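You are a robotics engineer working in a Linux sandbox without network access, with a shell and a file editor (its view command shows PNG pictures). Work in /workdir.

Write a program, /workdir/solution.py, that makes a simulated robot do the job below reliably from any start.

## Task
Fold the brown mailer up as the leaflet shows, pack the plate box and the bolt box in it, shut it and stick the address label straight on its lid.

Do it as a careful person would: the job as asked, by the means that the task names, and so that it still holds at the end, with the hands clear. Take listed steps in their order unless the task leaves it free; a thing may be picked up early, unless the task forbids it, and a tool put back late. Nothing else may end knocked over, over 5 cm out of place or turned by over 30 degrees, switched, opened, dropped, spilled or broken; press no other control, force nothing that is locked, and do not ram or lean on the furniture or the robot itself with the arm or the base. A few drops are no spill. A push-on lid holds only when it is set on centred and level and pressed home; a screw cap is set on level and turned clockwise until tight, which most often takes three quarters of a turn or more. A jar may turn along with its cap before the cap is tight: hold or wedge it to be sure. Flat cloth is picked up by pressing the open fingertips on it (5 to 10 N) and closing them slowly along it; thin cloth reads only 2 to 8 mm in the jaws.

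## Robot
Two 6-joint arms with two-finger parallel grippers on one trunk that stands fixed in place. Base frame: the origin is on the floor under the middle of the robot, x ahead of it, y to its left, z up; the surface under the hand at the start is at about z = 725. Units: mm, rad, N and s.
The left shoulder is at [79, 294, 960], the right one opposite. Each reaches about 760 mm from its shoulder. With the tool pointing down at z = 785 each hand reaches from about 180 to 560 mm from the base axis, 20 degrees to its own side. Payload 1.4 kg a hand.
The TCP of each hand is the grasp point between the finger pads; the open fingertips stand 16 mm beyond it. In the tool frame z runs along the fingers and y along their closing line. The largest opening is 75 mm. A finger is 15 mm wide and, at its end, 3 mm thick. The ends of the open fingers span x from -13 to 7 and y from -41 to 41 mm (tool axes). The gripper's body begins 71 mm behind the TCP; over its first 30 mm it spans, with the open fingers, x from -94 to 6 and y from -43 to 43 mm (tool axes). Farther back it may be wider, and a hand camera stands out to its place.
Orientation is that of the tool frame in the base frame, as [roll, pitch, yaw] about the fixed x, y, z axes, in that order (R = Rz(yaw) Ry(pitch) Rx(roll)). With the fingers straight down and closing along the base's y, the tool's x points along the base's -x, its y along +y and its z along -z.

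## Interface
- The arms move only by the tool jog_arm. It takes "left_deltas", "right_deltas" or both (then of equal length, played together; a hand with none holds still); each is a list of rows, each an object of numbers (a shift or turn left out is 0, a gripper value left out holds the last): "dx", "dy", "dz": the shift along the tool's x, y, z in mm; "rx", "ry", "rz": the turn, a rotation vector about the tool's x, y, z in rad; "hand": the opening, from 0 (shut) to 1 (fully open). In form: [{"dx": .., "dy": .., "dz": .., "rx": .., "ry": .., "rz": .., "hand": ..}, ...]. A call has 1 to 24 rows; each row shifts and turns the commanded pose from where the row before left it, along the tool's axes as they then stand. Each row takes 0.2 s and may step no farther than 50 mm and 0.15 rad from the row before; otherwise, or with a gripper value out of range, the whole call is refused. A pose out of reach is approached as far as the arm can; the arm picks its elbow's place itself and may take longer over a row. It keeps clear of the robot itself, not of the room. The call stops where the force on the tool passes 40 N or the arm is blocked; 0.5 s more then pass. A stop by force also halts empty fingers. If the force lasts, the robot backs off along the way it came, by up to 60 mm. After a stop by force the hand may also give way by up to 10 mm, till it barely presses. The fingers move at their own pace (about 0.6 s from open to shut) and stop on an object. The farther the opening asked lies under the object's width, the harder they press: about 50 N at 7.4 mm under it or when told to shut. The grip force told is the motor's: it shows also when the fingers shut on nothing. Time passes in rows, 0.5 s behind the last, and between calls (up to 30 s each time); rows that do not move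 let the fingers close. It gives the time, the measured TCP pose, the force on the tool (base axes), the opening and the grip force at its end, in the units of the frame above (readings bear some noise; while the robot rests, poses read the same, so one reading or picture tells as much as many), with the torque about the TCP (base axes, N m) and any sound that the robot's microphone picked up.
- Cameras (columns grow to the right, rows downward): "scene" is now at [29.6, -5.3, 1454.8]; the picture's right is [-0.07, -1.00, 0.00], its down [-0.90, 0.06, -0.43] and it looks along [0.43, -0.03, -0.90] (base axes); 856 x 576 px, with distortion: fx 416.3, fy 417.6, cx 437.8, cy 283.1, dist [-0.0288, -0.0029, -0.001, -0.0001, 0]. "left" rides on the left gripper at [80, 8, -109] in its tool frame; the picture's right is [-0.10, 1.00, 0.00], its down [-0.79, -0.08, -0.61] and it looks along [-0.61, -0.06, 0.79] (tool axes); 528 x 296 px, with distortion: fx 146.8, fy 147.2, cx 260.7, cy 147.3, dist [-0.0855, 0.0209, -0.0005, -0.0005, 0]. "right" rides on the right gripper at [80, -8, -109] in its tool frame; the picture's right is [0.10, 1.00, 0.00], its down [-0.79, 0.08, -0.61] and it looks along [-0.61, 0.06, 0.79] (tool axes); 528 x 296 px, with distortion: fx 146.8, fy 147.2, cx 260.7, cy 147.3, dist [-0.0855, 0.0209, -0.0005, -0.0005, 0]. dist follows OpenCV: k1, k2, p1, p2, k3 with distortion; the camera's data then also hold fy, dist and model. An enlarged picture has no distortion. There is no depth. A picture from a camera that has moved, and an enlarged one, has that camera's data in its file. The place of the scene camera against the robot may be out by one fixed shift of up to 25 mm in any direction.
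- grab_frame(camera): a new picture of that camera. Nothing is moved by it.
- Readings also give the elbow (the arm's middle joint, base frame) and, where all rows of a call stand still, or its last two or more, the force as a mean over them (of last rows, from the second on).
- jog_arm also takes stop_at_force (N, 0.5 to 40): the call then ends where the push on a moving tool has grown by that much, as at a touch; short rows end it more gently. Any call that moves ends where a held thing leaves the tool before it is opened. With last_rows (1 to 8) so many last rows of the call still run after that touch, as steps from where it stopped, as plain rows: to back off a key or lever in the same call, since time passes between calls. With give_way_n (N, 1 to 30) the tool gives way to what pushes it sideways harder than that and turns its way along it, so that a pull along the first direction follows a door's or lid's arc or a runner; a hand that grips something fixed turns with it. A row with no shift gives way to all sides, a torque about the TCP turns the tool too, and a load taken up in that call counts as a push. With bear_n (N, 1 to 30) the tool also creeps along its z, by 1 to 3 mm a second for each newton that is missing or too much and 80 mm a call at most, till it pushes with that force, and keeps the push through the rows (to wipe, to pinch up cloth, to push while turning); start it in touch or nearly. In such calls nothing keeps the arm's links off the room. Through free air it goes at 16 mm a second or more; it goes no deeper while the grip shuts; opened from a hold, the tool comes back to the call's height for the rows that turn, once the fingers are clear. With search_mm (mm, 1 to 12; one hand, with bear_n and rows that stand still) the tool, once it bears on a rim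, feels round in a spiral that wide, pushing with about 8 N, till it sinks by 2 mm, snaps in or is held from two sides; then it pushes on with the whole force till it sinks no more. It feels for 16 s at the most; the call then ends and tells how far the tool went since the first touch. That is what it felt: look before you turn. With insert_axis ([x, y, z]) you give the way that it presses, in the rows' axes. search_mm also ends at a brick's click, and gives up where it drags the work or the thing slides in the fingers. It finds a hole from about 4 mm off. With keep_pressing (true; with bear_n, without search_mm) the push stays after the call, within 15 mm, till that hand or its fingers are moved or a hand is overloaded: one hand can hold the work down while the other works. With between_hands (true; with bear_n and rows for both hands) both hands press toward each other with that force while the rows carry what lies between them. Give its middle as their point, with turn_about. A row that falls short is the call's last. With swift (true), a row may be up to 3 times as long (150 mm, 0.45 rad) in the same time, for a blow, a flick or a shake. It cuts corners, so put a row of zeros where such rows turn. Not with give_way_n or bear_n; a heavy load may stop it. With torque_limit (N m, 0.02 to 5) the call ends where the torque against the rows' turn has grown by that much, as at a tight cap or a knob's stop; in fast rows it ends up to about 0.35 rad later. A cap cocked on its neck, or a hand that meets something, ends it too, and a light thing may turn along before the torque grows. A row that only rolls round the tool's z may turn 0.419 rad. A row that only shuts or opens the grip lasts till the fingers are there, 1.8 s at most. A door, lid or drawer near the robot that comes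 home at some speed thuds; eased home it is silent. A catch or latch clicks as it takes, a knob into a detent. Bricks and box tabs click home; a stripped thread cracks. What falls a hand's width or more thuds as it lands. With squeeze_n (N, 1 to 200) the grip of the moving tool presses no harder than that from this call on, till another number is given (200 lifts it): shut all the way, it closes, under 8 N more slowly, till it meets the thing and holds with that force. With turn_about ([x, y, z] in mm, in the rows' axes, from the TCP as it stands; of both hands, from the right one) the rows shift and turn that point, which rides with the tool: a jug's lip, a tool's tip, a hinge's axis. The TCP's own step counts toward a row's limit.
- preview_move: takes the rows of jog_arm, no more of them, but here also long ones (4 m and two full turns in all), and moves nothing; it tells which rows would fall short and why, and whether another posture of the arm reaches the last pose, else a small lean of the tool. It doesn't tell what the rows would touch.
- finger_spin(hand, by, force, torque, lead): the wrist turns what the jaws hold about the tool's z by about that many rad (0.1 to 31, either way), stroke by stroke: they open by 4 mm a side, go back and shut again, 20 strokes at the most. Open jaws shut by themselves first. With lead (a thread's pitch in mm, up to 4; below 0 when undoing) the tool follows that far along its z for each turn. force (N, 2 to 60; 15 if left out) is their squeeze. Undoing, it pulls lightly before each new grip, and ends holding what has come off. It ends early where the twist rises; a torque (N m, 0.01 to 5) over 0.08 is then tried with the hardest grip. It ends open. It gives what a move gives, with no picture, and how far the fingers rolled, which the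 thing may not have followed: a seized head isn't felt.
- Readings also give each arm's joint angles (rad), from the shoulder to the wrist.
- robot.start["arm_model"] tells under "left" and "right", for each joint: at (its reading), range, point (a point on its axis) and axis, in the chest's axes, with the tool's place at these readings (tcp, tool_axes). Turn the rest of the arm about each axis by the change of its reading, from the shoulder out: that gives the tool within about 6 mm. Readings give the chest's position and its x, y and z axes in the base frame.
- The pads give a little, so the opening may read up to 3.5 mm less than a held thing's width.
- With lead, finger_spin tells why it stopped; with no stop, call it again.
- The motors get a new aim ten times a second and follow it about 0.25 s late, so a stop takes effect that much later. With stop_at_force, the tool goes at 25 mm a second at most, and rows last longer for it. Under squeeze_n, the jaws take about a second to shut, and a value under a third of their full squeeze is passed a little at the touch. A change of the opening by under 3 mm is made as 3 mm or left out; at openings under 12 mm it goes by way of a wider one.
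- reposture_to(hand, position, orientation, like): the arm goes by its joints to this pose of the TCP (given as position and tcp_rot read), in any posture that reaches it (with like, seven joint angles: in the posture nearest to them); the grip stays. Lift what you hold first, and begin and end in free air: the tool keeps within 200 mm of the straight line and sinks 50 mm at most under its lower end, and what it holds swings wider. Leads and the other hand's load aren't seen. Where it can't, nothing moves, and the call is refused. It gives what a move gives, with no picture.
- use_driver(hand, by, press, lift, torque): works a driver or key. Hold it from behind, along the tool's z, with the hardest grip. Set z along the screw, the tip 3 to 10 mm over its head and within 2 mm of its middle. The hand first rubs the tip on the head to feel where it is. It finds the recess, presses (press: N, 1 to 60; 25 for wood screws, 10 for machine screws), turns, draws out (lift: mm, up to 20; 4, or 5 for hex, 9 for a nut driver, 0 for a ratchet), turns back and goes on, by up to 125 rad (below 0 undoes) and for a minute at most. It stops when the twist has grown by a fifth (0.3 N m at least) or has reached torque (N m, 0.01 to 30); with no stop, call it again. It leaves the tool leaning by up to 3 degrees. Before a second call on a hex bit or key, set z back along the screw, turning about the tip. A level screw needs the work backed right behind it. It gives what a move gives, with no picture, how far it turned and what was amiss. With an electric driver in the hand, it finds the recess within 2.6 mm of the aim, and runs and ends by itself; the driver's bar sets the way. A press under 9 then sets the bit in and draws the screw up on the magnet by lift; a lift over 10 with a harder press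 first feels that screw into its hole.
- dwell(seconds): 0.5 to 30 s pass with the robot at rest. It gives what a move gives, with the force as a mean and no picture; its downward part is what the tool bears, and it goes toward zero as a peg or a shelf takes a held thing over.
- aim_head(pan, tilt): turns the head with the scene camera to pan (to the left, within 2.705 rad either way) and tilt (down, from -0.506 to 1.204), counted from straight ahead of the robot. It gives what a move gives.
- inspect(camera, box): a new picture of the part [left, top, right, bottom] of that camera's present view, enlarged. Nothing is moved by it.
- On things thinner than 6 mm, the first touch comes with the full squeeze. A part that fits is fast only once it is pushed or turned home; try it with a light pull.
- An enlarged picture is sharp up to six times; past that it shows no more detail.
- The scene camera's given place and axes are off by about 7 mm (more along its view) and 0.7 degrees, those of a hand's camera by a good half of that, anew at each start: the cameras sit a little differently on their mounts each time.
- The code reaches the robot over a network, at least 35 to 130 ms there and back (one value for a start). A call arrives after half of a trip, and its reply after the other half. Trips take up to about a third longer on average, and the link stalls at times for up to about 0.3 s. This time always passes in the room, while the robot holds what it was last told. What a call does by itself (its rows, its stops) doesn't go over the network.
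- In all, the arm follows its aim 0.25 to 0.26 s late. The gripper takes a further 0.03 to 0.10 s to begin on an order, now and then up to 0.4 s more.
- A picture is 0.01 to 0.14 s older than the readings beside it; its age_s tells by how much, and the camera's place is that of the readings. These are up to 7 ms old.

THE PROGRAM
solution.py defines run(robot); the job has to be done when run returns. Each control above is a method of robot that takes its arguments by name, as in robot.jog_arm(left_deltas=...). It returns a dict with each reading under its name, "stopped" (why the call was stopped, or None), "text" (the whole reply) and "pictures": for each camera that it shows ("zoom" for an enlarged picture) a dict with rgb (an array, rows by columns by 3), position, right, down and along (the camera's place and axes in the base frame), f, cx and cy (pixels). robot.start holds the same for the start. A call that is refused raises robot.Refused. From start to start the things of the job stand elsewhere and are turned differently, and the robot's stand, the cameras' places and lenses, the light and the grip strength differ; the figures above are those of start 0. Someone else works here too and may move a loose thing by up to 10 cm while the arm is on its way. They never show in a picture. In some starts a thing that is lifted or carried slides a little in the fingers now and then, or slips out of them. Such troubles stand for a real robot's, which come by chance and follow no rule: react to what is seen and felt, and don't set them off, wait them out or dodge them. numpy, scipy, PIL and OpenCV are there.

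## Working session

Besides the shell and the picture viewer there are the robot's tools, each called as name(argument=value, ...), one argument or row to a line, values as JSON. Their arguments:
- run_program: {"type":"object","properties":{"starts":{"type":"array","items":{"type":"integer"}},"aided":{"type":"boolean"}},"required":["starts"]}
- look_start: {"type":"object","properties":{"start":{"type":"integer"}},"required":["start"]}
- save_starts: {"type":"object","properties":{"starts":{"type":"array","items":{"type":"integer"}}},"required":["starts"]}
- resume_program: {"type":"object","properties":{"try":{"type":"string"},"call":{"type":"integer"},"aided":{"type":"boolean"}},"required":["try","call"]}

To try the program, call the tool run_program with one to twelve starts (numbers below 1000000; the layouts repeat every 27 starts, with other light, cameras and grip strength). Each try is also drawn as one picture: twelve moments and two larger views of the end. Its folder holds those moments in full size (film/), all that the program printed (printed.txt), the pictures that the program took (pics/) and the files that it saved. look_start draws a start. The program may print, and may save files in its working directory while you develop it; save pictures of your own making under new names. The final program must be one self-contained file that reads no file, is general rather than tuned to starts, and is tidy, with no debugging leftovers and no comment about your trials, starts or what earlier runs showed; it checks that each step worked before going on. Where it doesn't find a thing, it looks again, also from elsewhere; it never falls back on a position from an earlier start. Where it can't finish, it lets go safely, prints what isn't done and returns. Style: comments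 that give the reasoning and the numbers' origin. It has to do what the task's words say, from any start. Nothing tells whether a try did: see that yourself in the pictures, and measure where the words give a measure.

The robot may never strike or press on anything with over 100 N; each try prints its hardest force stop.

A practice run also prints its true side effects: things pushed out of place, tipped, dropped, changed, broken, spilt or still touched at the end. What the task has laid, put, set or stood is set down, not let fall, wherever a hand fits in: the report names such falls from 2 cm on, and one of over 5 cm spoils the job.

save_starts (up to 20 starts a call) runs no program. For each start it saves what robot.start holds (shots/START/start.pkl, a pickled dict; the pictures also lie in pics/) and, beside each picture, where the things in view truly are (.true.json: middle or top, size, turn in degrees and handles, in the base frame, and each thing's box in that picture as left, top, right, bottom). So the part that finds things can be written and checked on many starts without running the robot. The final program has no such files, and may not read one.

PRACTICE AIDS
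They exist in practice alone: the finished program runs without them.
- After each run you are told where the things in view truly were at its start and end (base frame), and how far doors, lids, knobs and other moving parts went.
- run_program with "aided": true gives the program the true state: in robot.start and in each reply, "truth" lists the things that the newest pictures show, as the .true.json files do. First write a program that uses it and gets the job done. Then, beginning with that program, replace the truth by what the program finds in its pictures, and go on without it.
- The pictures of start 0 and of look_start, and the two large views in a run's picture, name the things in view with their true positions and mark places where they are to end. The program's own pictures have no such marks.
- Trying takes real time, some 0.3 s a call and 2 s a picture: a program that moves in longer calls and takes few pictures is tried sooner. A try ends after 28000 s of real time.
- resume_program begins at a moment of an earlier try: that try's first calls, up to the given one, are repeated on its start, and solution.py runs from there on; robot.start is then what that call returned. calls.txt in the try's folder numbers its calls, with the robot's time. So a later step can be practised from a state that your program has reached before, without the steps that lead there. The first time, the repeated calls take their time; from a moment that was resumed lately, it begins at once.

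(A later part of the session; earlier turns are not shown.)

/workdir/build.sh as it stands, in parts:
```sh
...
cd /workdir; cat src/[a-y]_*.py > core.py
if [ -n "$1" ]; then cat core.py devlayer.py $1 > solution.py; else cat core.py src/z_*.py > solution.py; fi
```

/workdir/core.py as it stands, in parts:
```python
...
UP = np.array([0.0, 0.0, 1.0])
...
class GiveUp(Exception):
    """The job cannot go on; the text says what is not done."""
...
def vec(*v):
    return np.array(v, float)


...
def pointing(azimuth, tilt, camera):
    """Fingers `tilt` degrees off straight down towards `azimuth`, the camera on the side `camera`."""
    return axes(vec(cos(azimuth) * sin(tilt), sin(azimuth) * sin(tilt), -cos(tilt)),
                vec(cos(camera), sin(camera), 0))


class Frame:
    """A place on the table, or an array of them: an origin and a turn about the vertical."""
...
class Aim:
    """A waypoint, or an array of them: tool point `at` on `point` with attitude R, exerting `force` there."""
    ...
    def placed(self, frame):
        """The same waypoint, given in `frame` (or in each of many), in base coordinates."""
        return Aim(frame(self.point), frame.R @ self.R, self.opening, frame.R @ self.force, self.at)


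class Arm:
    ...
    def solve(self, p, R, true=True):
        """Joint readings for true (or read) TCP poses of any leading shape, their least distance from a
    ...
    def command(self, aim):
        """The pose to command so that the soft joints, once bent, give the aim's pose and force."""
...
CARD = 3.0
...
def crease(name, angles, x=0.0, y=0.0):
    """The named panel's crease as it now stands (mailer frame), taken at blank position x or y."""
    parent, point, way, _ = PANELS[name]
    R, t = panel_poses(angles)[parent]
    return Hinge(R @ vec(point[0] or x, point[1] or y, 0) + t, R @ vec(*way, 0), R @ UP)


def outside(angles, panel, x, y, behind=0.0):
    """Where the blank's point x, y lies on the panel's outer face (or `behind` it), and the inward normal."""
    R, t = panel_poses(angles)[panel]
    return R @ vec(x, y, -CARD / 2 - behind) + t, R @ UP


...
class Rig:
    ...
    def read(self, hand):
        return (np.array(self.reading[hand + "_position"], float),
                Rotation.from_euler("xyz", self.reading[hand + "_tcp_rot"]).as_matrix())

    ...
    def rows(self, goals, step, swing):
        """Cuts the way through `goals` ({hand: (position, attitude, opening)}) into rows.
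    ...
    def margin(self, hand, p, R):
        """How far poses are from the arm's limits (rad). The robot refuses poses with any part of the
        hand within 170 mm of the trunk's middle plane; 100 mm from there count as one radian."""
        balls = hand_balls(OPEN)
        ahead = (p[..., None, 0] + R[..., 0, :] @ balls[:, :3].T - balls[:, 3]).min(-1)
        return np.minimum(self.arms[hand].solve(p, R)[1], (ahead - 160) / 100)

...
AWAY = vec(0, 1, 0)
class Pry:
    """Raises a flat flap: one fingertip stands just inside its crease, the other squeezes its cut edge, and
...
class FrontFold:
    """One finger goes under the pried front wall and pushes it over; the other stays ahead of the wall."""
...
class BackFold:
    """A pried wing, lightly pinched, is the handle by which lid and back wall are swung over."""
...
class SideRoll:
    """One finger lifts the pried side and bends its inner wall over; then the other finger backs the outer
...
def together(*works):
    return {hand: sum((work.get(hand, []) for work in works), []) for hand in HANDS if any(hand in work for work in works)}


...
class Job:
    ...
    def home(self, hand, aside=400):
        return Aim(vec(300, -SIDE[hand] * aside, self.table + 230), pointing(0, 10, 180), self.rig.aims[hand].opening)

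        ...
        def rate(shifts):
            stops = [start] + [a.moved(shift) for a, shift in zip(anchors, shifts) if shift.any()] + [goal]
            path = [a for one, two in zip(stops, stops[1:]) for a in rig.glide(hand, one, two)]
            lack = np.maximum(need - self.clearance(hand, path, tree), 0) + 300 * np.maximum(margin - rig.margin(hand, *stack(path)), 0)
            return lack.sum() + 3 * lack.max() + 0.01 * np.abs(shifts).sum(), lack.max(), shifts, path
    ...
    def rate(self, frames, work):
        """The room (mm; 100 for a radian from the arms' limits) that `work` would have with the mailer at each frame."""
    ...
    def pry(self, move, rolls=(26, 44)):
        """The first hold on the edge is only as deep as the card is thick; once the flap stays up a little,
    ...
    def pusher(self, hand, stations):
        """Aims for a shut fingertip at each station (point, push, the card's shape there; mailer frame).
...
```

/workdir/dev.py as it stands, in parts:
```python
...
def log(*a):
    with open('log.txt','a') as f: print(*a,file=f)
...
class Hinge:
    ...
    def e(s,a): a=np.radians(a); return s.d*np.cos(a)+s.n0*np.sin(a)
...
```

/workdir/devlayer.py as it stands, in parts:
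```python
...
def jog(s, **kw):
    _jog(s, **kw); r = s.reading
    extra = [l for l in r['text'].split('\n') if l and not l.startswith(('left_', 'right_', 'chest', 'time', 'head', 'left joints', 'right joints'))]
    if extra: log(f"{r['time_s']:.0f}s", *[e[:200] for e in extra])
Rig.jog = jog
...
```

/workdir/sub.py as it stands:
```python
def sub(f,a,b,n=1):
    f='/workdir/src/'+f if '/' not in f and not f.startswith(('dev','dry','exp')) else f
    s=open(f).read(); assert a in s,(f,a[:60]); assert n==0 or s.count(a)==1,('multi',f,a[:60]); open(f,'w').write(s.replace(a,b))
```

```bash
cd /workdir; python3 - <<'E'
from sub import sub
sub('devlayer.py',"""    if extra: log(""","""    extra = [e for e in extra if not e.startswith('stops so far')]
    if extra: log(""")
E
for s in 14 17; do echo "---- $s"; grep -v "stops so far" runs/103_start$s/log.txt | grep -v travel | head -36 | sed 's/\. / /g; s/  */ /g' | cut -c1-200; done
```

```text
---- 14
 find 0.92 [380 158 725.] -98
 survey plate box [311 448 735.] 2.7 share 1.00
 survey bolt box [549 421 734.] 74.1 share 1.00
 survey label [ 407 -227 800.] -75.2 share 1.00
 calibrated [ -4 -1 2 18 2 5 69 -11 -11 -26 -40 17 -3 -3 1 -2 5 6 -19 -2 -11 -41 -7 22 15 -7 -40 -0 -4 0 -64 40 2.] misses [30 19 11 11 12 27 27 9 14 40 49 31 37 15 23 33 7.] scene 0.92 [-6 -0 -3.]
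 look share 0.91 moved [-0 0.] -0.0
 true/seen | err [-1 2.] -0.1
 survey plate box [304 453 735.] 3.1 share 1.00
 survey bolt box [543 427 734.] 74.2 share 1.00
 survey label [ 401 -221 800.] -75.1 share 1.00
== 116s left side come off the
 arranged [374 162.] -98 worth [25.]
 holder right free 155 apart 24 at [55 0 3.] z [ -0 -0 -10.] x [-5 -9 0.]
 look share 0.92 moved [0 0.] 0.0
 true/seen Linner=16/9 | err [-1 1.] -0.1
== 166s right side come off th
 arrange from [374 161.] -98 worth [-45.] to [340 140.] -74 worth 26
 route cost 12 space 30
 slide left 5 of 5 score 20 at [-1 25 3.] z [ -0 -0 -10.]
 look share 0.09 moved [-16 3.] -6.2
 true/seen | err [-28 1.] 15.8
 find 0.71 [363 157 725.] -96
 look share 0.92 moved [0 2.] -0.1
 true/seen | err [-1 2.] 0.0
 arrange from [365 157.] -96 worth [-34.] to [340 140.] -74 worth 26
 route cost 12 space 34
 slide left 5 of 5 score 20 at [-1 25 3.] z [ -0 -0 -10.]
 look share 0.09 moved [-16 2.] -6.0
 true/seen | err [-27 1.] 16.0
 find 0.71 [363 157 725.] -96
 look share 0.92 moved [0 2.] -0.1
 true/seen | err [-1 1.] 0.1
 arrange from [364 156.] -96 worth [-35.] to [340 140.] -74 worth 26
 route cost 12 space 35
 slide left 5 of 5 score 20 at [-1 25 3.] z [ -0 -0 -10.]
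 look share 0.10 moved [-15 0.] -5.6
---- 17
 find 0.90 [384 44 725.] -70
 survey plate box [478 456 735.] -65.9 share 1.00
 survey bolt box [600 325 735.] -68.8 share 1.00
 survey label [ 560 -400 800.] -125.7 share 1.00
 calibrated [ -2 -3 7 -19 8 0 2 -30 8 -55 -37 60 -2 -6 1 5 8 1 -21 19 -10 0 -2 55 -63 -17 117 0 1 1 -4 73 -5.] misses [19 24 46 27 18 43 33 31 6 22 9 23 20 21 21 34 21.] scene 0.92 [ 1 6 -6.]
 look share 0.93 moved [0 0.] 0.0
 true/seen | err [ 4 -1.] 0.1
 survey plate box [473 460 735.] -66.7 share 1.00
 survey bolt box [592 328 734.] -69.5 share 1.00
 survey label [ 544 -385 800.] -126.1 share 1.00
== 119s left side come off the
 arrange from [383 52.] -71 worth [-134.] to [400 60.] -90 worth 26
 route cost 8 space 34
 slide left 4 of 4 score 20 at [-1 25 3.] z [ -0 -0 -10.]
 look share 0.07 moved [2 6.] 4.1
 true/seen | err [24 5.] -13.9
 find 0.73 [385 52 725.] -72
 look share 0.93 moved [0 2.] 0.0
 true/seen | err [ 5 -1.] 0.4
 arrange from [387 52.] -72 worth [-119.] to [400 60.] -90 worth 26
 route cost 8 space 33
 slide left 4 of 4 score 20 at [-1 25 3.] z [ -0 -0 -10.]
 look share 0.07 moved [1 9.] 3.6
 true/seen | err [25 5.] -14.4
 find 0.72 [387 52 725.] -72
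 look share 0.93 moved [0 2.] 0.0
 true/seen | err [ 5 -2.] -0.2
 arrange from [389 52.] -72 worth [-107.] to [400 60.] -90 worth 26
 route cost 8 space 32
 slide left 4 of 4 score 20 at [-1 25 3.] z [ -0 -0 -10.]
 look share 0.07 moved [ 1 11.] 3.1
 true/seen | err [25 5.] -13.9
 find 0.71 [390 53 725.] -73
 look share 0.93 moved [-0 2.] 0.0
 true/seen | err [ 5 -1.] 0.2
 arrange from [391 53.] -73 worth [-95.] to [400 60.] -90 worth 26
```

View /workdir/runs/103_start14/film.png

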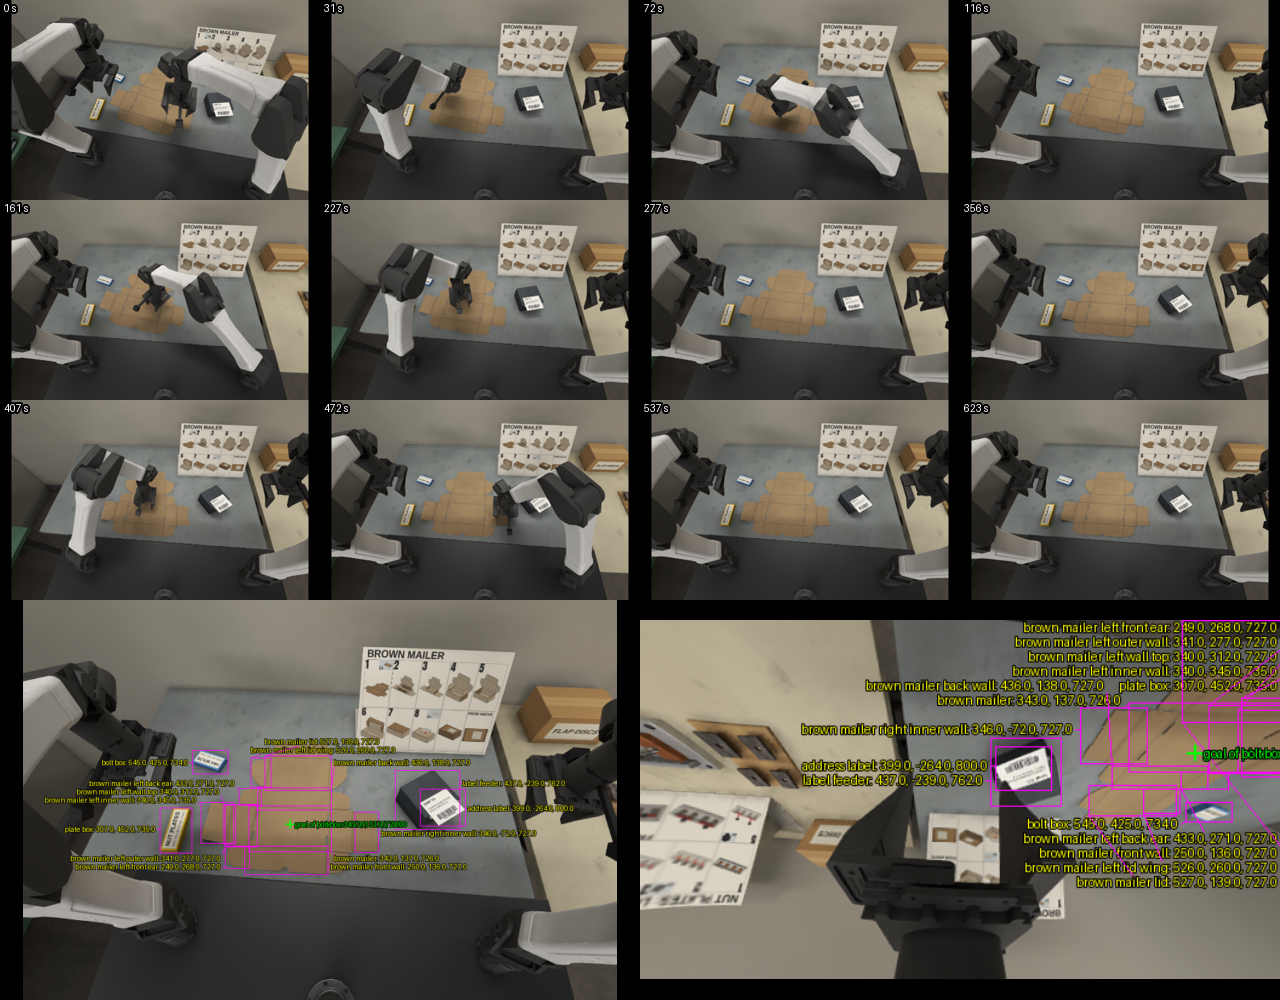

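```bash
cd /workdir; grep -v "stops so far: [0-9], the hardest at 40 N$" runs/103_start7/log.txt | grep -vE "travel|survey|look share 0.9|route" | head -48 | tail -42 | sed 's/\. / /g; s/  */ /g' | cut -c1-170; ls tmp/dryout | wc -l
```

```text
 true/seen | err [-11 4.] 0.2
 arrange from [430 94.] -67 worth [0.] to [445 100.] -74 worth 26
 slide left 3 of 3 score 20 at [-1 25 3.] z [ -0 -0 -10.]
 true/seen | err [-10 4.] -0.0
 arrange from [433 94.] -67 worth [9.] to [445 100.] -74 worth 26
 slide left 3 of 3 score 20 at [-1 25 3.] z [ -0 -0 -10.]
 true/seen | err [-11 3.] -0.1
 arrange from [434 94.] -67 worth [11.] to [445 100.] -74 worth 26
 slide left 3 of 3 score 20 at [-1 25 3.] z [ -0 -0 -10.]
 true/seen | err [-10 3.] -0.1
 arrange from [435 94.] -67 worth [11.] to [445 100.] -74 worth 26
 slide left 3 of 3 score 20 at [-1 25 3.] z [ -0 -0 -10.]
 true/seen | err [-11 3.] -0.1
 arrange from [434 94.] -67 worth [11.] to [445 100.] -74 worth 26
 slide left 3 of 3 score 20 at [-1 25 3.] z [ -0 -0 -10.]
 true/seen | err [-10 4.] -0.3
 arrange from [437 95.] -67 worth [14.] to [445 100.] -74 worth 26
 slide left 3 of 3 score 20 at [-1 25 3.] z [ -0 -0 -10.]
 true/seen | err [-10 4.] -0.3
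 arrange from [437 95.] -67 worth [14.] to [445 100.] -74 worth 26
 slide left 3 of 3 score 20 at [-1 25 3.] z [ -0 -0 -10.]
 true/seen | err [-10 4.] -0.3
 arranged [437 95.] -67 worth [14.]
 holder right free 135 apart 21 at [ 74 -23 3.] z [ -0 -0 -10.] x [-9 -5 0.]
 true/seen Linner=19/10! Ltop=0/10! | err [-11 4.] -0.3
== 319s right side come off th
 arranged [436 95.] -67 worth [26.]
 holder left free 83 apart 24 at [-50 0 3.] z [ 0 -0 -10.] x [ 5 -9 0.]
 true/seen Linner=19/10! Ltop=0/9! Rinner=16/9 | err [-11 4.] -0.3
== 372s front wall stand
 arrange from [436 95.] -67 worth [ -50 -320.] to [490 80.] -74 worth 25
 slide left 5 of 5 score 20 at [-5 35 3.] z [ -0 0 -10.]
 true/seen Linner=19/10! Ltop=0/9! | err [-11 4.] -0.3
 arranged [475 75.] -67 worth [ 24 -220.]
 holder right free 7 apart 5 at [59 29 3.] z [ 0 6 -8.] x [-0 -8 -6.]
434s stops so far: 1, the hardest at 40 N stopped in row 8 (right hand): the force on the tool passed its limit at 40 N (the readings are from after the stop); the comman
 BLOCKED the front wall does not stand: stopped in row 8 (right hand): the force on the tool passed its limit at 40 N (the readings are from after the stop); the commande
 true/seen front=12/10 Linner=19/10! Ltop=0/10! | err [-10 4.] -0.2
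== 448s front wall stand RETRY
 arranged [476 75.] -68 worth [ 24 -208.]
 holder right free 7 apart 5 at [59 29 3.] z [ 0 6 -8.] x [-0 -8 -6.]
499s stops so far: 2, the hardest at 40 N stopped in row 12 (left hand): the force on the tool passed its limit at 40 N (the readings are from after the stop); the comman
28
```

View /workdir/runs/103_start10/strip1.jpg

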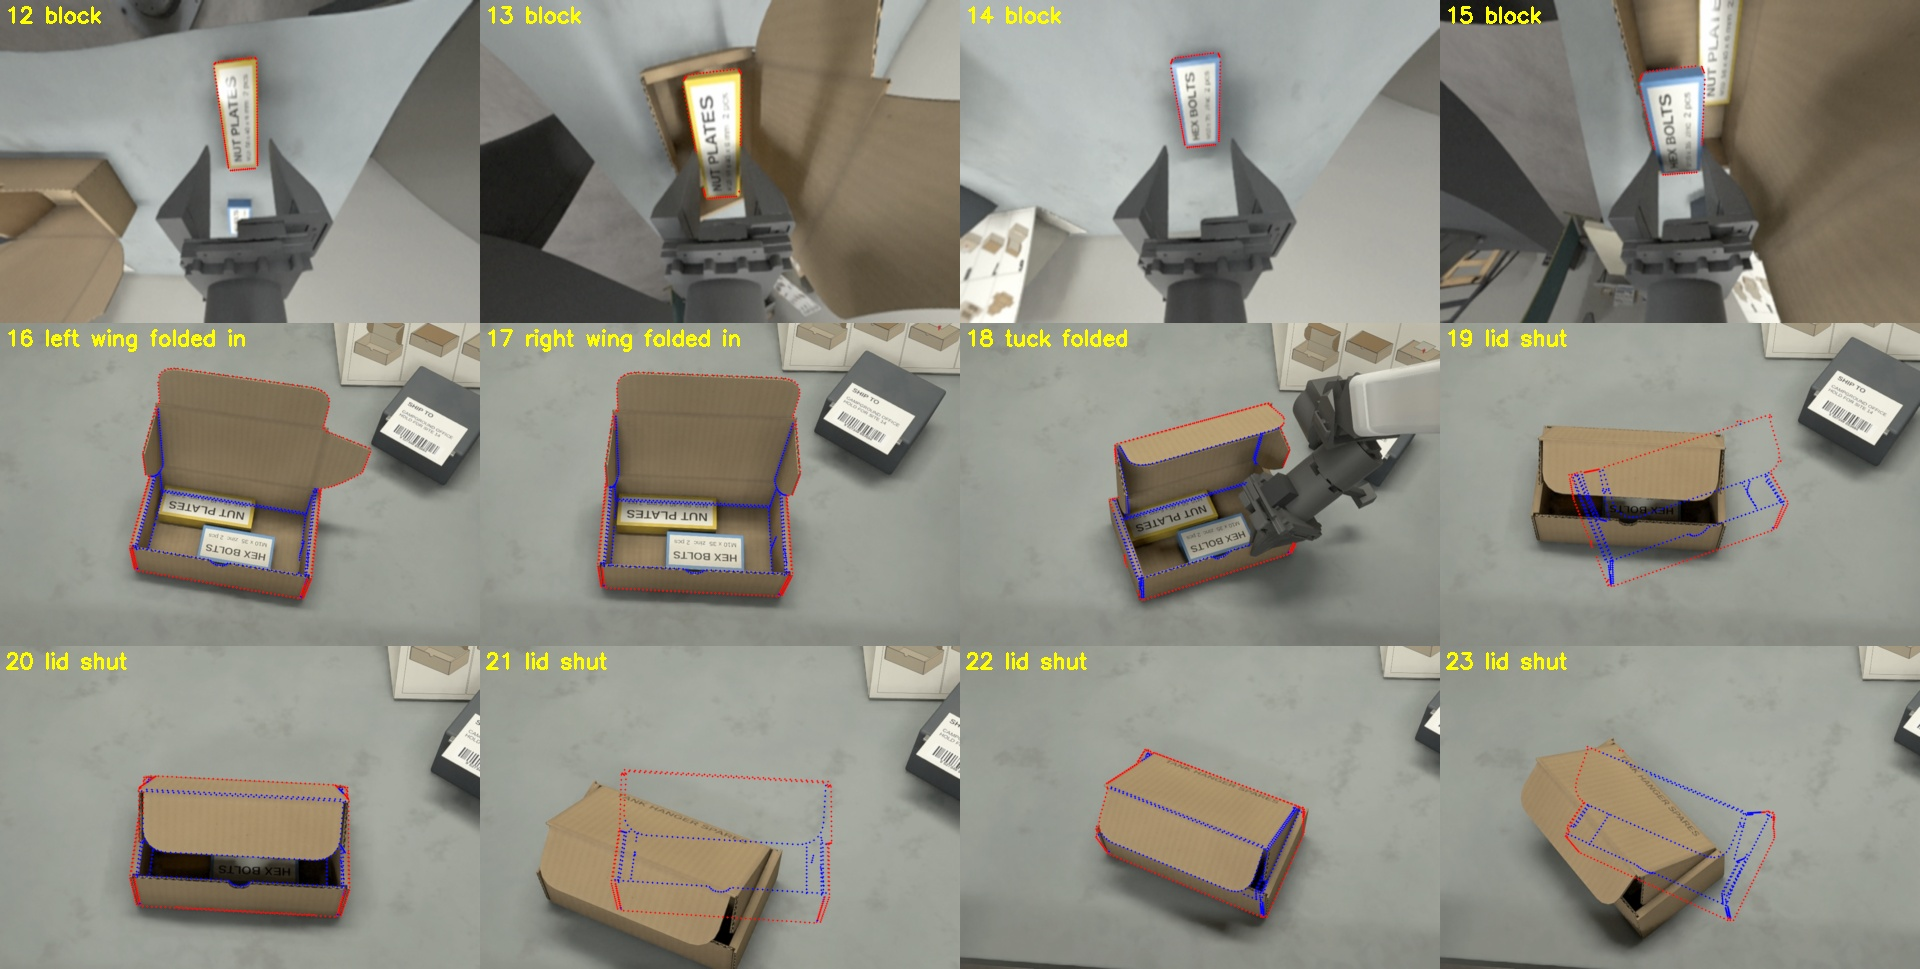

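```bash
cd /workdir; cat > drysum.py <<'E'
import re,sys,collections
for n in (map(int,sys.argv[1:]) if sys.argv[1:] else range(27)):
    L=open(f'tmp/dryout/{n}.txt').read().split('\n'); out=[]; step=''; ns=0; seen=set()
    def add(t):
        if (step,t[:4]) not in seen: seen.add((step,t[:4])); out.append(f'{step}:{t}')
    for l in L:
        if l.startswith('=='): step=''.join(w[0] for w in l.split()[2:5])
        if 'Error' in l or 'GiveUp(' in l and 'raise' not in l: out.append(l[:80])
        m=re.search(r'arranged .* worth \[(.*)\]',l)
        if m:
            w=max(map(float,m[1].split()))
            if w<13: add(f'worth{w:.0f}')
        if re.match(r' +slide',l): ns+=1
        m=re.search(r'route cost \d+ space (-?\d+)',l)
        if m and int(m[1])<12: add(f'route{m[1]}')
        m=re.search(r'pusher cost (\w+)',l)
        if m and float(m[1])>400: add(f'push{m[1]}')
        m=re.search(r'holder \w+ free (-?\d+) apart (-?\d+)',l)
        if m and (int(m[1])<-2 or int(m[2])<9): add(f'hold{m[1]}/{m[2]}')
        m=re.search(r'grip \w+ box .*\[(.*)\]',l)
        if m and min(map(float,m[1].split()))<3: add('grip'+','.join(m[1].replace('.','').split()))
        m=re.match(r'WARN (\w+):\d+ \w+ margin (\S+) cmd (\S+) gap (\S+)',l)
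        if m and (min(float(m[2]),float(m[3]))<0.02 or int(m[4])<10): add(f'W{m[1]}')
        m=re.match(r'NEAR (\w+) \w+ (.*) (-?\d+) \d+',l)
        if m and m[1]!='pick' and int(m[3])<5 and 'label' not in m[2]: out.append(f'N:{m[1]}/{m[2][:5]}{m[3]}')
    print(n,f'sl{ns}',*out)
E
python3 drysum.py
```

```text
0 sl3 fws:hold21/3 bws:hold-9/199 lbe:pushinf lbe:Wtrack lbe:Wpush_flap
1 sl4 fws:route9 fws:worth11 fws:Wpry lco:route9 bws:route9 bbp:grip-35,22,11 bbp:Wtravel bbp:Wsettle bbp:Wpick N:pry/feede-3
2 sl6 lsc:route3 rsc:route4 fws:hold21/3 fws:Wpry bws:hold-9/195 lfe:Wlet_go lsw:hold-3/43 rbe:pushinf rbe:Wtravel rbe:Wpush_flap
3 sl5 fws:hold34/4 bws:hold-9/199 bbp:grip-2,28,5
4 sl3 :Wtravel lsc:route7 fws:hold7/5 fws:worth12 lco:hold16/7 bws:worth12 bws:hold-9/201 lsw:hold-3/25 rbe:pushinf rbe:Wtravel rbe:Wpush_flap rwf:route3 rwf:Wtravel rwf:worth4
5 sl5 fws:hold7/3 fws:Wpry bws:hold-26/107 rbe:pushinf rbe:Wtravel rbe:Wpush_flap
6 sl7 lsc:route7 fws:hold7/5 rbe:pushinf rbe:Wtravel rbe:Wpush_flap
7 sl3 fws:hold7/5
8 sl6 :Wtravel fws:hold7/5 N:pry/plate-3 N:pry/feede-7
9 sl7 lsc:route11 fws:hold21/3 lco:hold20/4 bws:hold-9/199 lbe:pushinf lbe:Wtravel lbe:Wpush_flap
10 sl2 fws:hold7/5
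11 sl6 fws:worth10 fws:hold7/5 fws:route3 lco:route3 bws:route3 bws:worth5 lsw:hold9/7 bbp:grip-64,17,9 bbp:Wtravel bbp:Wsettle bbp:Wpick
12 sl3 lsc:route2 fws:hold7/5 lsw:hold9/7
13 sl4 fws:route11 fws:hold7/5 bws:hold-11/237 lfe:Wlet_go lsw:route11 lsw:worth10 rbe:pushinf rbe:Wtravel rbe:Wpush_flap bbp:grip-29,23,7 bbp:Wtravel bbp:Wsettle bbp:Wpick N:stand_on/feede3 N:let_go/feede4
14 sl6 fws:hold7/5 lco:route6 lco:worth11 bws:route6 lbe:push682 rbe:pushinf rbe:Wtravel rbe:Wpush_flap N:stand_on/plate3 N:let_go/plate3
15 sl5 fws:hold7/5 bws:hold-5/197 lbe:push481
16 sl9 fws:hold7/5 bws:hold-15/69 lbe:pushinf rbe:pushinf rbe:Wtravel rbe:Wpush_flap N:pry/feede1
17 sl4 :Wtravel fws:hold25/4 lsw:hold9/7
18 sl7 fws:hold7/5 bws:hold-9/197 lbe:pushinf rbe:pushinf rbe:Wtravel rbe:Wpush_flap
19 sl4 fws:hold34/4 pbp:grip-74,17,42 pbp:Wtravel pbp:Wsettle pbp:Wpick N:pry/bolt 1
20 sl7 fws:Wpry bws:hold-9/199 lbe:pushinf lbe:Wtrack lbe:Wpush_flap bbp:grip-5,15,7
21 sl3 fws:hold7/5 lsw:Wlet_go
22 sl6 lsc:route8 fws:hold7/5 bws:hold-9/193 rbe:pushinf rbe:Wtravel rbe:Wpush_flap N:pry/feede0
23 sl4 fws:hold7/5 bws:hold-9/198 lfe:Wlet_go N:stand_on/feede4 N:let_go/feede4
24 sl2 :Wtravel fws:hold7/5 bws:hold-9/199 N:pry/feede-9
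25 sl5 rsc:route9
26 sl7 :Wtravel fws:hold7/5 fws:Wpry fws:route11 lco:route6 lco:worth11 bws:route6 rbe:pushinf rbe:Wtravel rbe:Wpush_flap N:pry/bolt 0
```

```bash
cd /workdir; cat > t18.py <<'E'
import sys,pickle,time,os
os.environ['OMP_NUM_THREADS']='1'
exec(open('core.py').read())
class R: start=pickle.load(open('shots/0/start.pkl','rb'))
job=Job(R); hand='left'; wall=sys.argv[1]
job.things={'x':np.zeros((1,3))}
job.rig.aims['right']=job.home('right')
job.angles.update({'front':92,'back':80,'left front ear':-42,'right front ear':-42,'left inner':17,'right inner':17})
if wall=='front': job.angles['left back ear']=90
name=f'{hand} {wall} ear'; spot=(name,-149,86 if wall=='back' else -86); out=[]
job.note=lambda *t: out.append(t)
def station(angle,behind,force):
    shape={**job.angles,name:angle}; p,n=outside(shape,*spot,behind); return p,force*n,shape
start=job.angles[name]; st=[station(start,18,1e-3)]+[station(a,0,1) for a in np.linspace(start+5,158,6)]
t=time.time()
for yaw in (-114,-102,-90,-78,-66):
    print('yaw',yaw)
    for x in (370,400,430,460,490):
        row=[]
        for y in (-60,0,60,120,180):
            job.mailer=Frame(vec(x,y,725),yaw); job.pusher(hand,st); o=out[-1]; row.append(f"{o[0].split()[-1]:>4}")
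            if y==60: ch=o[1:][::3]
        print('  ',x,*row,' ',*ch)
print(time.time()-t)
E
(python3 t18.py back > tmp/eb.txt & python3 t18.py front > tmp/ef.txt; wait); paste tmp/eb.txt tmp/ef.txt | expand -t 72
```

```text
yaw -114                                                                yaw -114
   370  inf  436  427  490  576   0/26/22 28/26/6 55/26/12                 370   65   61   50   41   39   55/26/12 51/13/11 -28/26/-6
   400  inf  inf  inf  inf 2175   51/13/-9 0/0/0 0/0/0                     400   51   51   42   39   36   83/26/21 51/13/11 -28/26/-6
   430  inf  inf  inf  inf  inf   51/13/-9 0/0/0 0/0/0                     430   50   46   39   36   38   83/26/21 51/13/11 -28/26/-6
   460  inf  inf  inf  inf  inf   103/13/3 0/0/0 0/0/0                     460   47   46   47   52   52   120/39/6 83/26/-16 0/39/-47
   490  inf  inf  inf  inf  inf   0/0/0 0/0/0 0/0/0                        490   61   61   51   52   56   120/39/6 83/26/-16 0/26/-43
yaw -102                                                                yaw -102
   370   25   25   33  102  169   16/52/-80 0/52/-84 49/52/-35             370   86   98   71   75   56   154/13/-5 83/26/-16 0/39/-47
   400   63   72  164  199  458   0/26/22 28/26/6 40/39/-7                 400   78   69   68   59   43   154/13/-5 83/26/-16 0/39/-47
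   430  567  651  482  804  inf   0/26/22 28/26/6 40/39/-7                 430   59   57   54   53   39   111/26/-7 83/26/-16 0/39/-47
   460  inf  inf  inf  inf  inf   51/13/-9 0/0/0 0/0/0                     460   51   51   50   50   36   120/39/6 83/26/-16 0/39/-47
   490  inf  inf  inf  inf  inf   51/13/11 0/0/0 0/0/0                     490   47   48   46   48   48   120/39/6 83/26/-16 0/39/-47
yaw -90                                                                 yaw -90
   370   20   20   20   23   32   0/52/-84 0/52/-84 49/52/-35              370  108  108  127  128  131   0/13/-180 20/39/175 0/39/-133
   400   20   20   23   25   81   0/52/-84 0/52/-84 49/52/-35              400   86   94  106   91   76   103/13/-177 20/39/175 0/39/-133
   430   20   23   25   51  178   16/52/-80 0/52/-84 49/52/-35             430   77   79   82   67   59   111/26/-26 83/26/-16 0/39/-47
   460   25   28   74  202  463   16/52/-110 16/52/-80 49/52/-35           460   70   75   56   56   53   111/26/-26 83/26/-16 0/39/-47
   490  204  260  615  inf  inf   20/39/-5 28/26/-15 55/26/-7              490   48   48   52   51   51   100/39/-33 60/39/-38 0/39/-47
yaw -78                                                                 yaw -78
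   370   37   20   20   21   23   0/52/-84 0/52/-84 49/52/-35              370  203  217  225  225  222   -51/13/169 0/39/-180 0/52/-126
   400   34   20   20   20   23   0/52/-84 0/52/-84 49/52/-35              400  107  107  109  128  131   0/nan/160 20/39/175 0/52/-126
   430   27   20   20   20   24   0/52/-84 0/52/-84 49/52/-35              430   89   93   98  100   83   51/13/171 20/39/175 0/52/-126
   460   22   20   20   22   25   0/52/-84 0/52/-84 49/52/-35              460   77   79   85   70   65   55/26/-168 49/52/-162 0/52/-126
   490   20   20   20   25  138   0/52/-84 0/52/-84 49/52/-35              490   72   67   49   59   55   100/39/-33 60/39/-38 0/39/-47
yaw -66                                                                 yaw -66
   370   45   52   63   62   39   0/52/-84 55/26/-44 80/39/-34             370  444  447  467  515  495   -103/13/177 28/26/165 -20/39/-175
   400   37   39   26   27   22   0/52/-84 0/52/-84 49/52/-35              400  134  155  168  189  176   0/0/-180 0/39/155 -28/26/-165
   430   37   37   22   20   20   0/52/-84 0/52/-84 49/52/-35              430   98  104  109  116  126   103/13/163 20/39/175 0/52/-126
   460   37   37   21   20   20   0/52/-84 0/52/-84 49/52/-35              460   83   90   98   98   95   28/26/165 20/39/175 0/52/-126
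   490   37   37   20   20   20   0/52/-84 0/52/-84 49/52/-35              490   81   81   83   71   64   55/26/-168 49/52/-162 0/52/-126
43.185054302215576                                                      47.53554368019104<string>:1709: RuntimeWarning: invalid value encountered in arccos
```

```bash
cd /workdir; cat > t19.py <<'E'
import sys,pickle,time,os
exec(open('core.py').read())
class R: start=pickle.load(open('shots/0/start.pkl','rb'))
job=Job(R); job.things={'x':np.zeros((1,3))}; job.edge=float(os.environ.get('EDGE',240)); job.mailer=Frame(vec(400,0,725),-90)
xs=np.arange(340,540,20); ys=np.arange(-120,221,40); yaws=(-114,-102,-90,-78,-66,-54)
def show(tag,*works):
    print('##',tag,'  y',ys[0],'..',ys[-1]); rows=[[] for x in xs]
    for yaw in yaws:
        x,y=np.reshape(np.meshgrid(xs,ys,indexing='ij'),(2,-1)); f=Frame(np.c_[x,y,0*x+725],0*x+yaw)
        r=np.max([job.rate(f,w) for w in works],0).reshape(len(xs),-1)
        for i,row in enumerate(r): rows[i].append(''.join('.' if v<5 else '-' if v<13 else '+' if v<20 else '#' for v in row))
    print('    ',*[f'{y:<9}' for y in yaws])
    for x,row in zip(xs,rows):
        if set(''.join(row))!={'.'}: print(x,'',*row)
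def stand(x,y,az,tilt,cam,f=26): return Aim((x,y,CARD),pointing(az,tilt,cam),62,-f*UP)
if __name__=='__main__':
    h='left'
    show('pry now',Pry(h,crease('left inner',{}),61,AWAY,22).work)
    show('pry alts',*[Pry(h,crease('left inner',{}),61,s*AWAY,l).work for s in (1,-1) for l in (0,22,40)])
    show('front',FrontFold(h).work)
    show('front+hold',together(FrontFold(h).work,{'right':[stand(61,50,0,0,-90)]}))
    show('wing pry',BackFold(h).pry.work)
    show('back',BackFold(h).work)
    show('back+hold',together(BackFold(h).work,{'right':[stand(0,-25,90,12,-90),stand(148,-19,180,24,180)]}))
    job.angles.update(front=92,back=80)
    show('roll',SideRoll(h).work)
    ear=[Aim(outside({**job.angles,'left back ear':a},'left back ear',-149,86)[0],pointing(az,52,cam),0) for a,az,cam in ((0,0,-84),(158,49,-35))]
    show('roll+ear+hold',together(SideRoll(h).work,{'left':ear,'right':[stand(59,-25,90,12,-90,22)]}))
E
python3 t19.py
```

```text
## pry now   y -120 .. 200
     -114      -102      -90       -78       -66       -54      
340  ######### #######++ ......... ......... ......... .........
360  ######### ######### --..----- ......... ......... .........
380  ######### ######### ######### ......... ......... .........
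400  ######### ######### ######### .......-- ......... .........
420  ######### ######### ######### .+++++##+ ......... .........
440  ######### ########+ ########+ .#######- .......-- .........
460  ########+ +#######- .#######- .+#####+- ..+####+. .........
480  .#######- .######+- .######+. .-#####-. ..-####-. ...-+++..
500  .######+. .+#####-. ..#####-. ..####+-. ...###+.. ....+#-..
520  ..#####-. ..####+-. ..####+.. ..-###-.. ...+#+-.. ....--...
## pry alts   y -120 .. 200
     -114      -102      -90       -78       -66       -54      
340  ######### ######### .+####### .-+###### ......... .........
360  ######### ######### --####### .-+###### .....---- .........
380  ######### ######### ######### ..+###### ..-+##### .........
400  ######### ######### ######### ..-###### ..-+##### ....--+++
420  ######### ######### ######### .+++####+ ...-####+ ...-####-
440  ######### ########+ ########+ .#######- ...-+###- ....+##+.
460  ########+ ########- ########- .+#####+- ..+####+. ...--+#-.
480  ########- #######+- #######+. #+#####-. ..-####-. ...-+++..
500  #######+. #######-. #######-. ######+-. .--###+.. ....+#-..
520  #######-. ######+-. ######+.. +#####-.. .-#+#+-.. ...---...
## front   y -120 .. 200
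     -114      -102      -90       -78       -66       -54      
400  ......... ..-----.. ......... ......... ......... .........
420  ......... ......... ------.-- ......... ......... .........
440  ......... ......... .####+--. -------.. ......... .........
460  ......... ......... ..-+--... ######--- --------. --------.
480  ......... ......... ......... -#####+-. #######-. ######+..
500  ......... ......... ......... ..####+-. ######+.. ######-..
520  ......... ......... ......... ....+-... +####+-.. #####-...
## front+hold   y -120 .. 200
     -114      -102      -90       -78       -66       -54      
400  ......... ..----... ......... ......... ......... .........
420  ......... ......... ----..... ......... ......... .........
440  ......... ......... .##...... --....... ......... .........
460  ......... ......... ......... -........ ......... .........
## wing pry   y -120 .. 200
     -114      -102      -90       -78       -66       -54      
340  ..####### ..####### ..####### ..####### ..####### ..+++++++
360  ..####### ..####### ..####### ..####### ..####### ..+######
380  ..-###### ..-###### ..+###### ..-###### ..-###### ..-######
400  ...###### ...###### ...###### ...###### ...###### ...#####+
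420  ...-##### ...-##### ...-##### ...-####+ ....####+ ....####-
440  ....##### ....####+ ....####+ ....####- ....####- ....###+.
460  .....-##+ .....###- .....###- .....##+- .....##+. .....##-.
480  ......... ......#+- ......#+. ......#-. ......#-. ......+..
500  ......... ......... .......-. .......-. ......... .........
## back   y -120 .. 200
     -114      -102      -90       -78       -66       -54      
340  ......... ##++..... ......... ......... ......... .........
360  ......... ####..... ---...... ......... ......... .........
380  ......... ####..... ##+---... ......... ......... .........
400  ......... .+++..... ###+++... ----..... ......... .........
420  ......... ......... #####+... ###+-..-. ......... .........
440  ......... ......... #####+... ####+--+. ++++-.... .........
460  ......... ......... +####.... #####+++. ####+--.. ------...
480  ......... ......... ......... #######-. #####++-. #####+-..
500  ......... ......... ......... ######+-. ######+.. ######-..
520  ......... ......... ......... ######... #####+-.. #####-...
## back+hold   y -120 .. 200
     -114      -102      -90       -78       -66       -54      
360  ......... +++...... ---...... ......... ......... .........
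380  ......... ###-..... ##+---... ......... ......... .........
400  ......... .++-..... ###++-... ----..... ......... .........
420  ......... ......... #####+... ###+-.... ......... .........
440  ......... ......... #####+... ####+-... ++++-.... .........
460  ......... ......... +####.... #####-... ####+-... .........
480  ......... ......... ......... #####.... .-++-.... .........
500  ......... ......... ......... ####-.... ......... .........
520  ......... ......... ......... ####..... ......... .........
## roll   y -120 .. 200
     -114      -102      -90       -78       -66       -54      
340  ##+++---- ......... ......... ......... ......... .........
360  ########. ++---.... ......... ......... ......... .........
380  #######+. ######+++ ++---.... ......... ......... .........
400  #######.. ######### #####++++ #++---... ......... .........
420  ######... ######### ######### ######+++ --------- .........
440  #####.... ########. ########+ ########- ##+#####- .........
460  ###-..... ########. ########- #######+- #######+. .........
480  ......... #######.. #######+. #######-. #######-. .+---++..
500  ......... ######... #######-. ######+-. +#####+.. .++++#-..
520  ......... #####.... ######+.. ######-.. .####+-.. ..###-...
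## roll+ear+hold   y -120 .. 200
     -114      -102      -90       -78       -66       -54      
360  ......... -----.... ......... ......... ......... .........
380  ......... #####+... ++---.... ......... ......... .........
400  ......... .--...... #####+++. #++---... ......... .........
420  ......... ......... #######-. ######++. -------.. .........
440  ......... ......... ######... #######.. -++####.. .........
460  ......... ......... ####+.... ######+.. +#####... .........
480  ......... ......... .-....... ######... +#####... ..---....
500  ......... ......... ......... #####-... +####.... ..-+-....
520  ......... ......... ......... #####.... .###..... ..-+.....
```

```bash
cd /workdir; cat > t20.py <<'E'
from t19 import *
def why(work,x,y,yaw):
    f=Frame(vec(x,y,725),yaw); print('--',x,y,yaw)
    for h,aims in work.items():
        arm=job.rig.arms[h]; out=[]
        for a in aims:
            a=a.placed(f); best=(1e9,)
            for tag,(p,R) in (('',(a.tcp,a.R)),('c',arm.command(a))):
                q,m,_=arm.solve(p,R); mm=job.rig.margin(h,p,R); lim=np.minimum(q-arm.range[:,0],arm.range[:,1]-q)
                k='body' if mm<m-1e-6 else 'far' if m<lim.min()-1e-6 else f'j{lim.argmin()+1}'
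                best=min(best,(100*mm+4*(tag=='c'),k+tag))
            out.append(f'{best[0]:.0f}{best[1]}' if best[0]<20 else '.')
        print(h,*out)
if __name__=='__main__':
    w=together(FrontFold('left').work,{'right':[stand(61,50,0,0,-90),stand(61,50,150,20,-90),stand(61,50,120,20,-60)]})
    for p in ((400,0,-90),(420,0,-90),(420,0,-78),(440,0,-78),(440,60,-78),(460,60,-78),(460,0,-66),(400,0,-102)): why(w,*p)
E
python3 t20.py
```

```text
-- 400 0 -90
left 16bodyc . . . -7body -7body -3body 17body . . . . . . . . .
right . . .
-- 420 0 -90
left . . . . 13body 13body 17body . . . . . . . . . .
right . . .
-- 420 0 -78
left 20bodyc . . . -12body -12body -8body 11body . . . . . . . . .
right -13far . .
-- 440 0 -78
left . . . . 8body 8body 12body . . . . . . . . . .
right -54far . .
-- 440 60 -78
left . . . . 8body 8body 12body . . . . . . . . . .
right -129far . .
-- 460 60 -78
left . . . . . . . . . . . . . . . . .
right -173far -9far .
-- 460 0 -66
left . . . . 13body 13body 17body . . . . . . . . . .
right -137far -22far .
-- 400 0 -102
left . . . 12j4 . . . . . . . . . . . . .
right . . .
```

```bash
cd /workdir; cat runs/103_start7/marks.txt; cat runs/103_start10/marks.txt | tr '\n' ';'
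```

```text
left_side_come_off_the 78
right_side_come_off_th 155
front_wall_stand 177
left_side_come_off_the 72;right_side_come_off_th 93;front_wall_stand 114;lid_come_off_the_table 153;back_wall_stand 181;left_back_ear_folded_i 214;left_front_ear_folded_ 228;back_wall_has_sunk 241;left_side_wall_locked 251;right_back_ear_folded_ 294;right_front_ear_folded 306;right_side_wall_locked 319;plate_box_packed 353;bolt_box_packed 378;left_wing_folded_in 412;right_wing_folded_in 433;tuck_folded 461;lid_shut 473;
```

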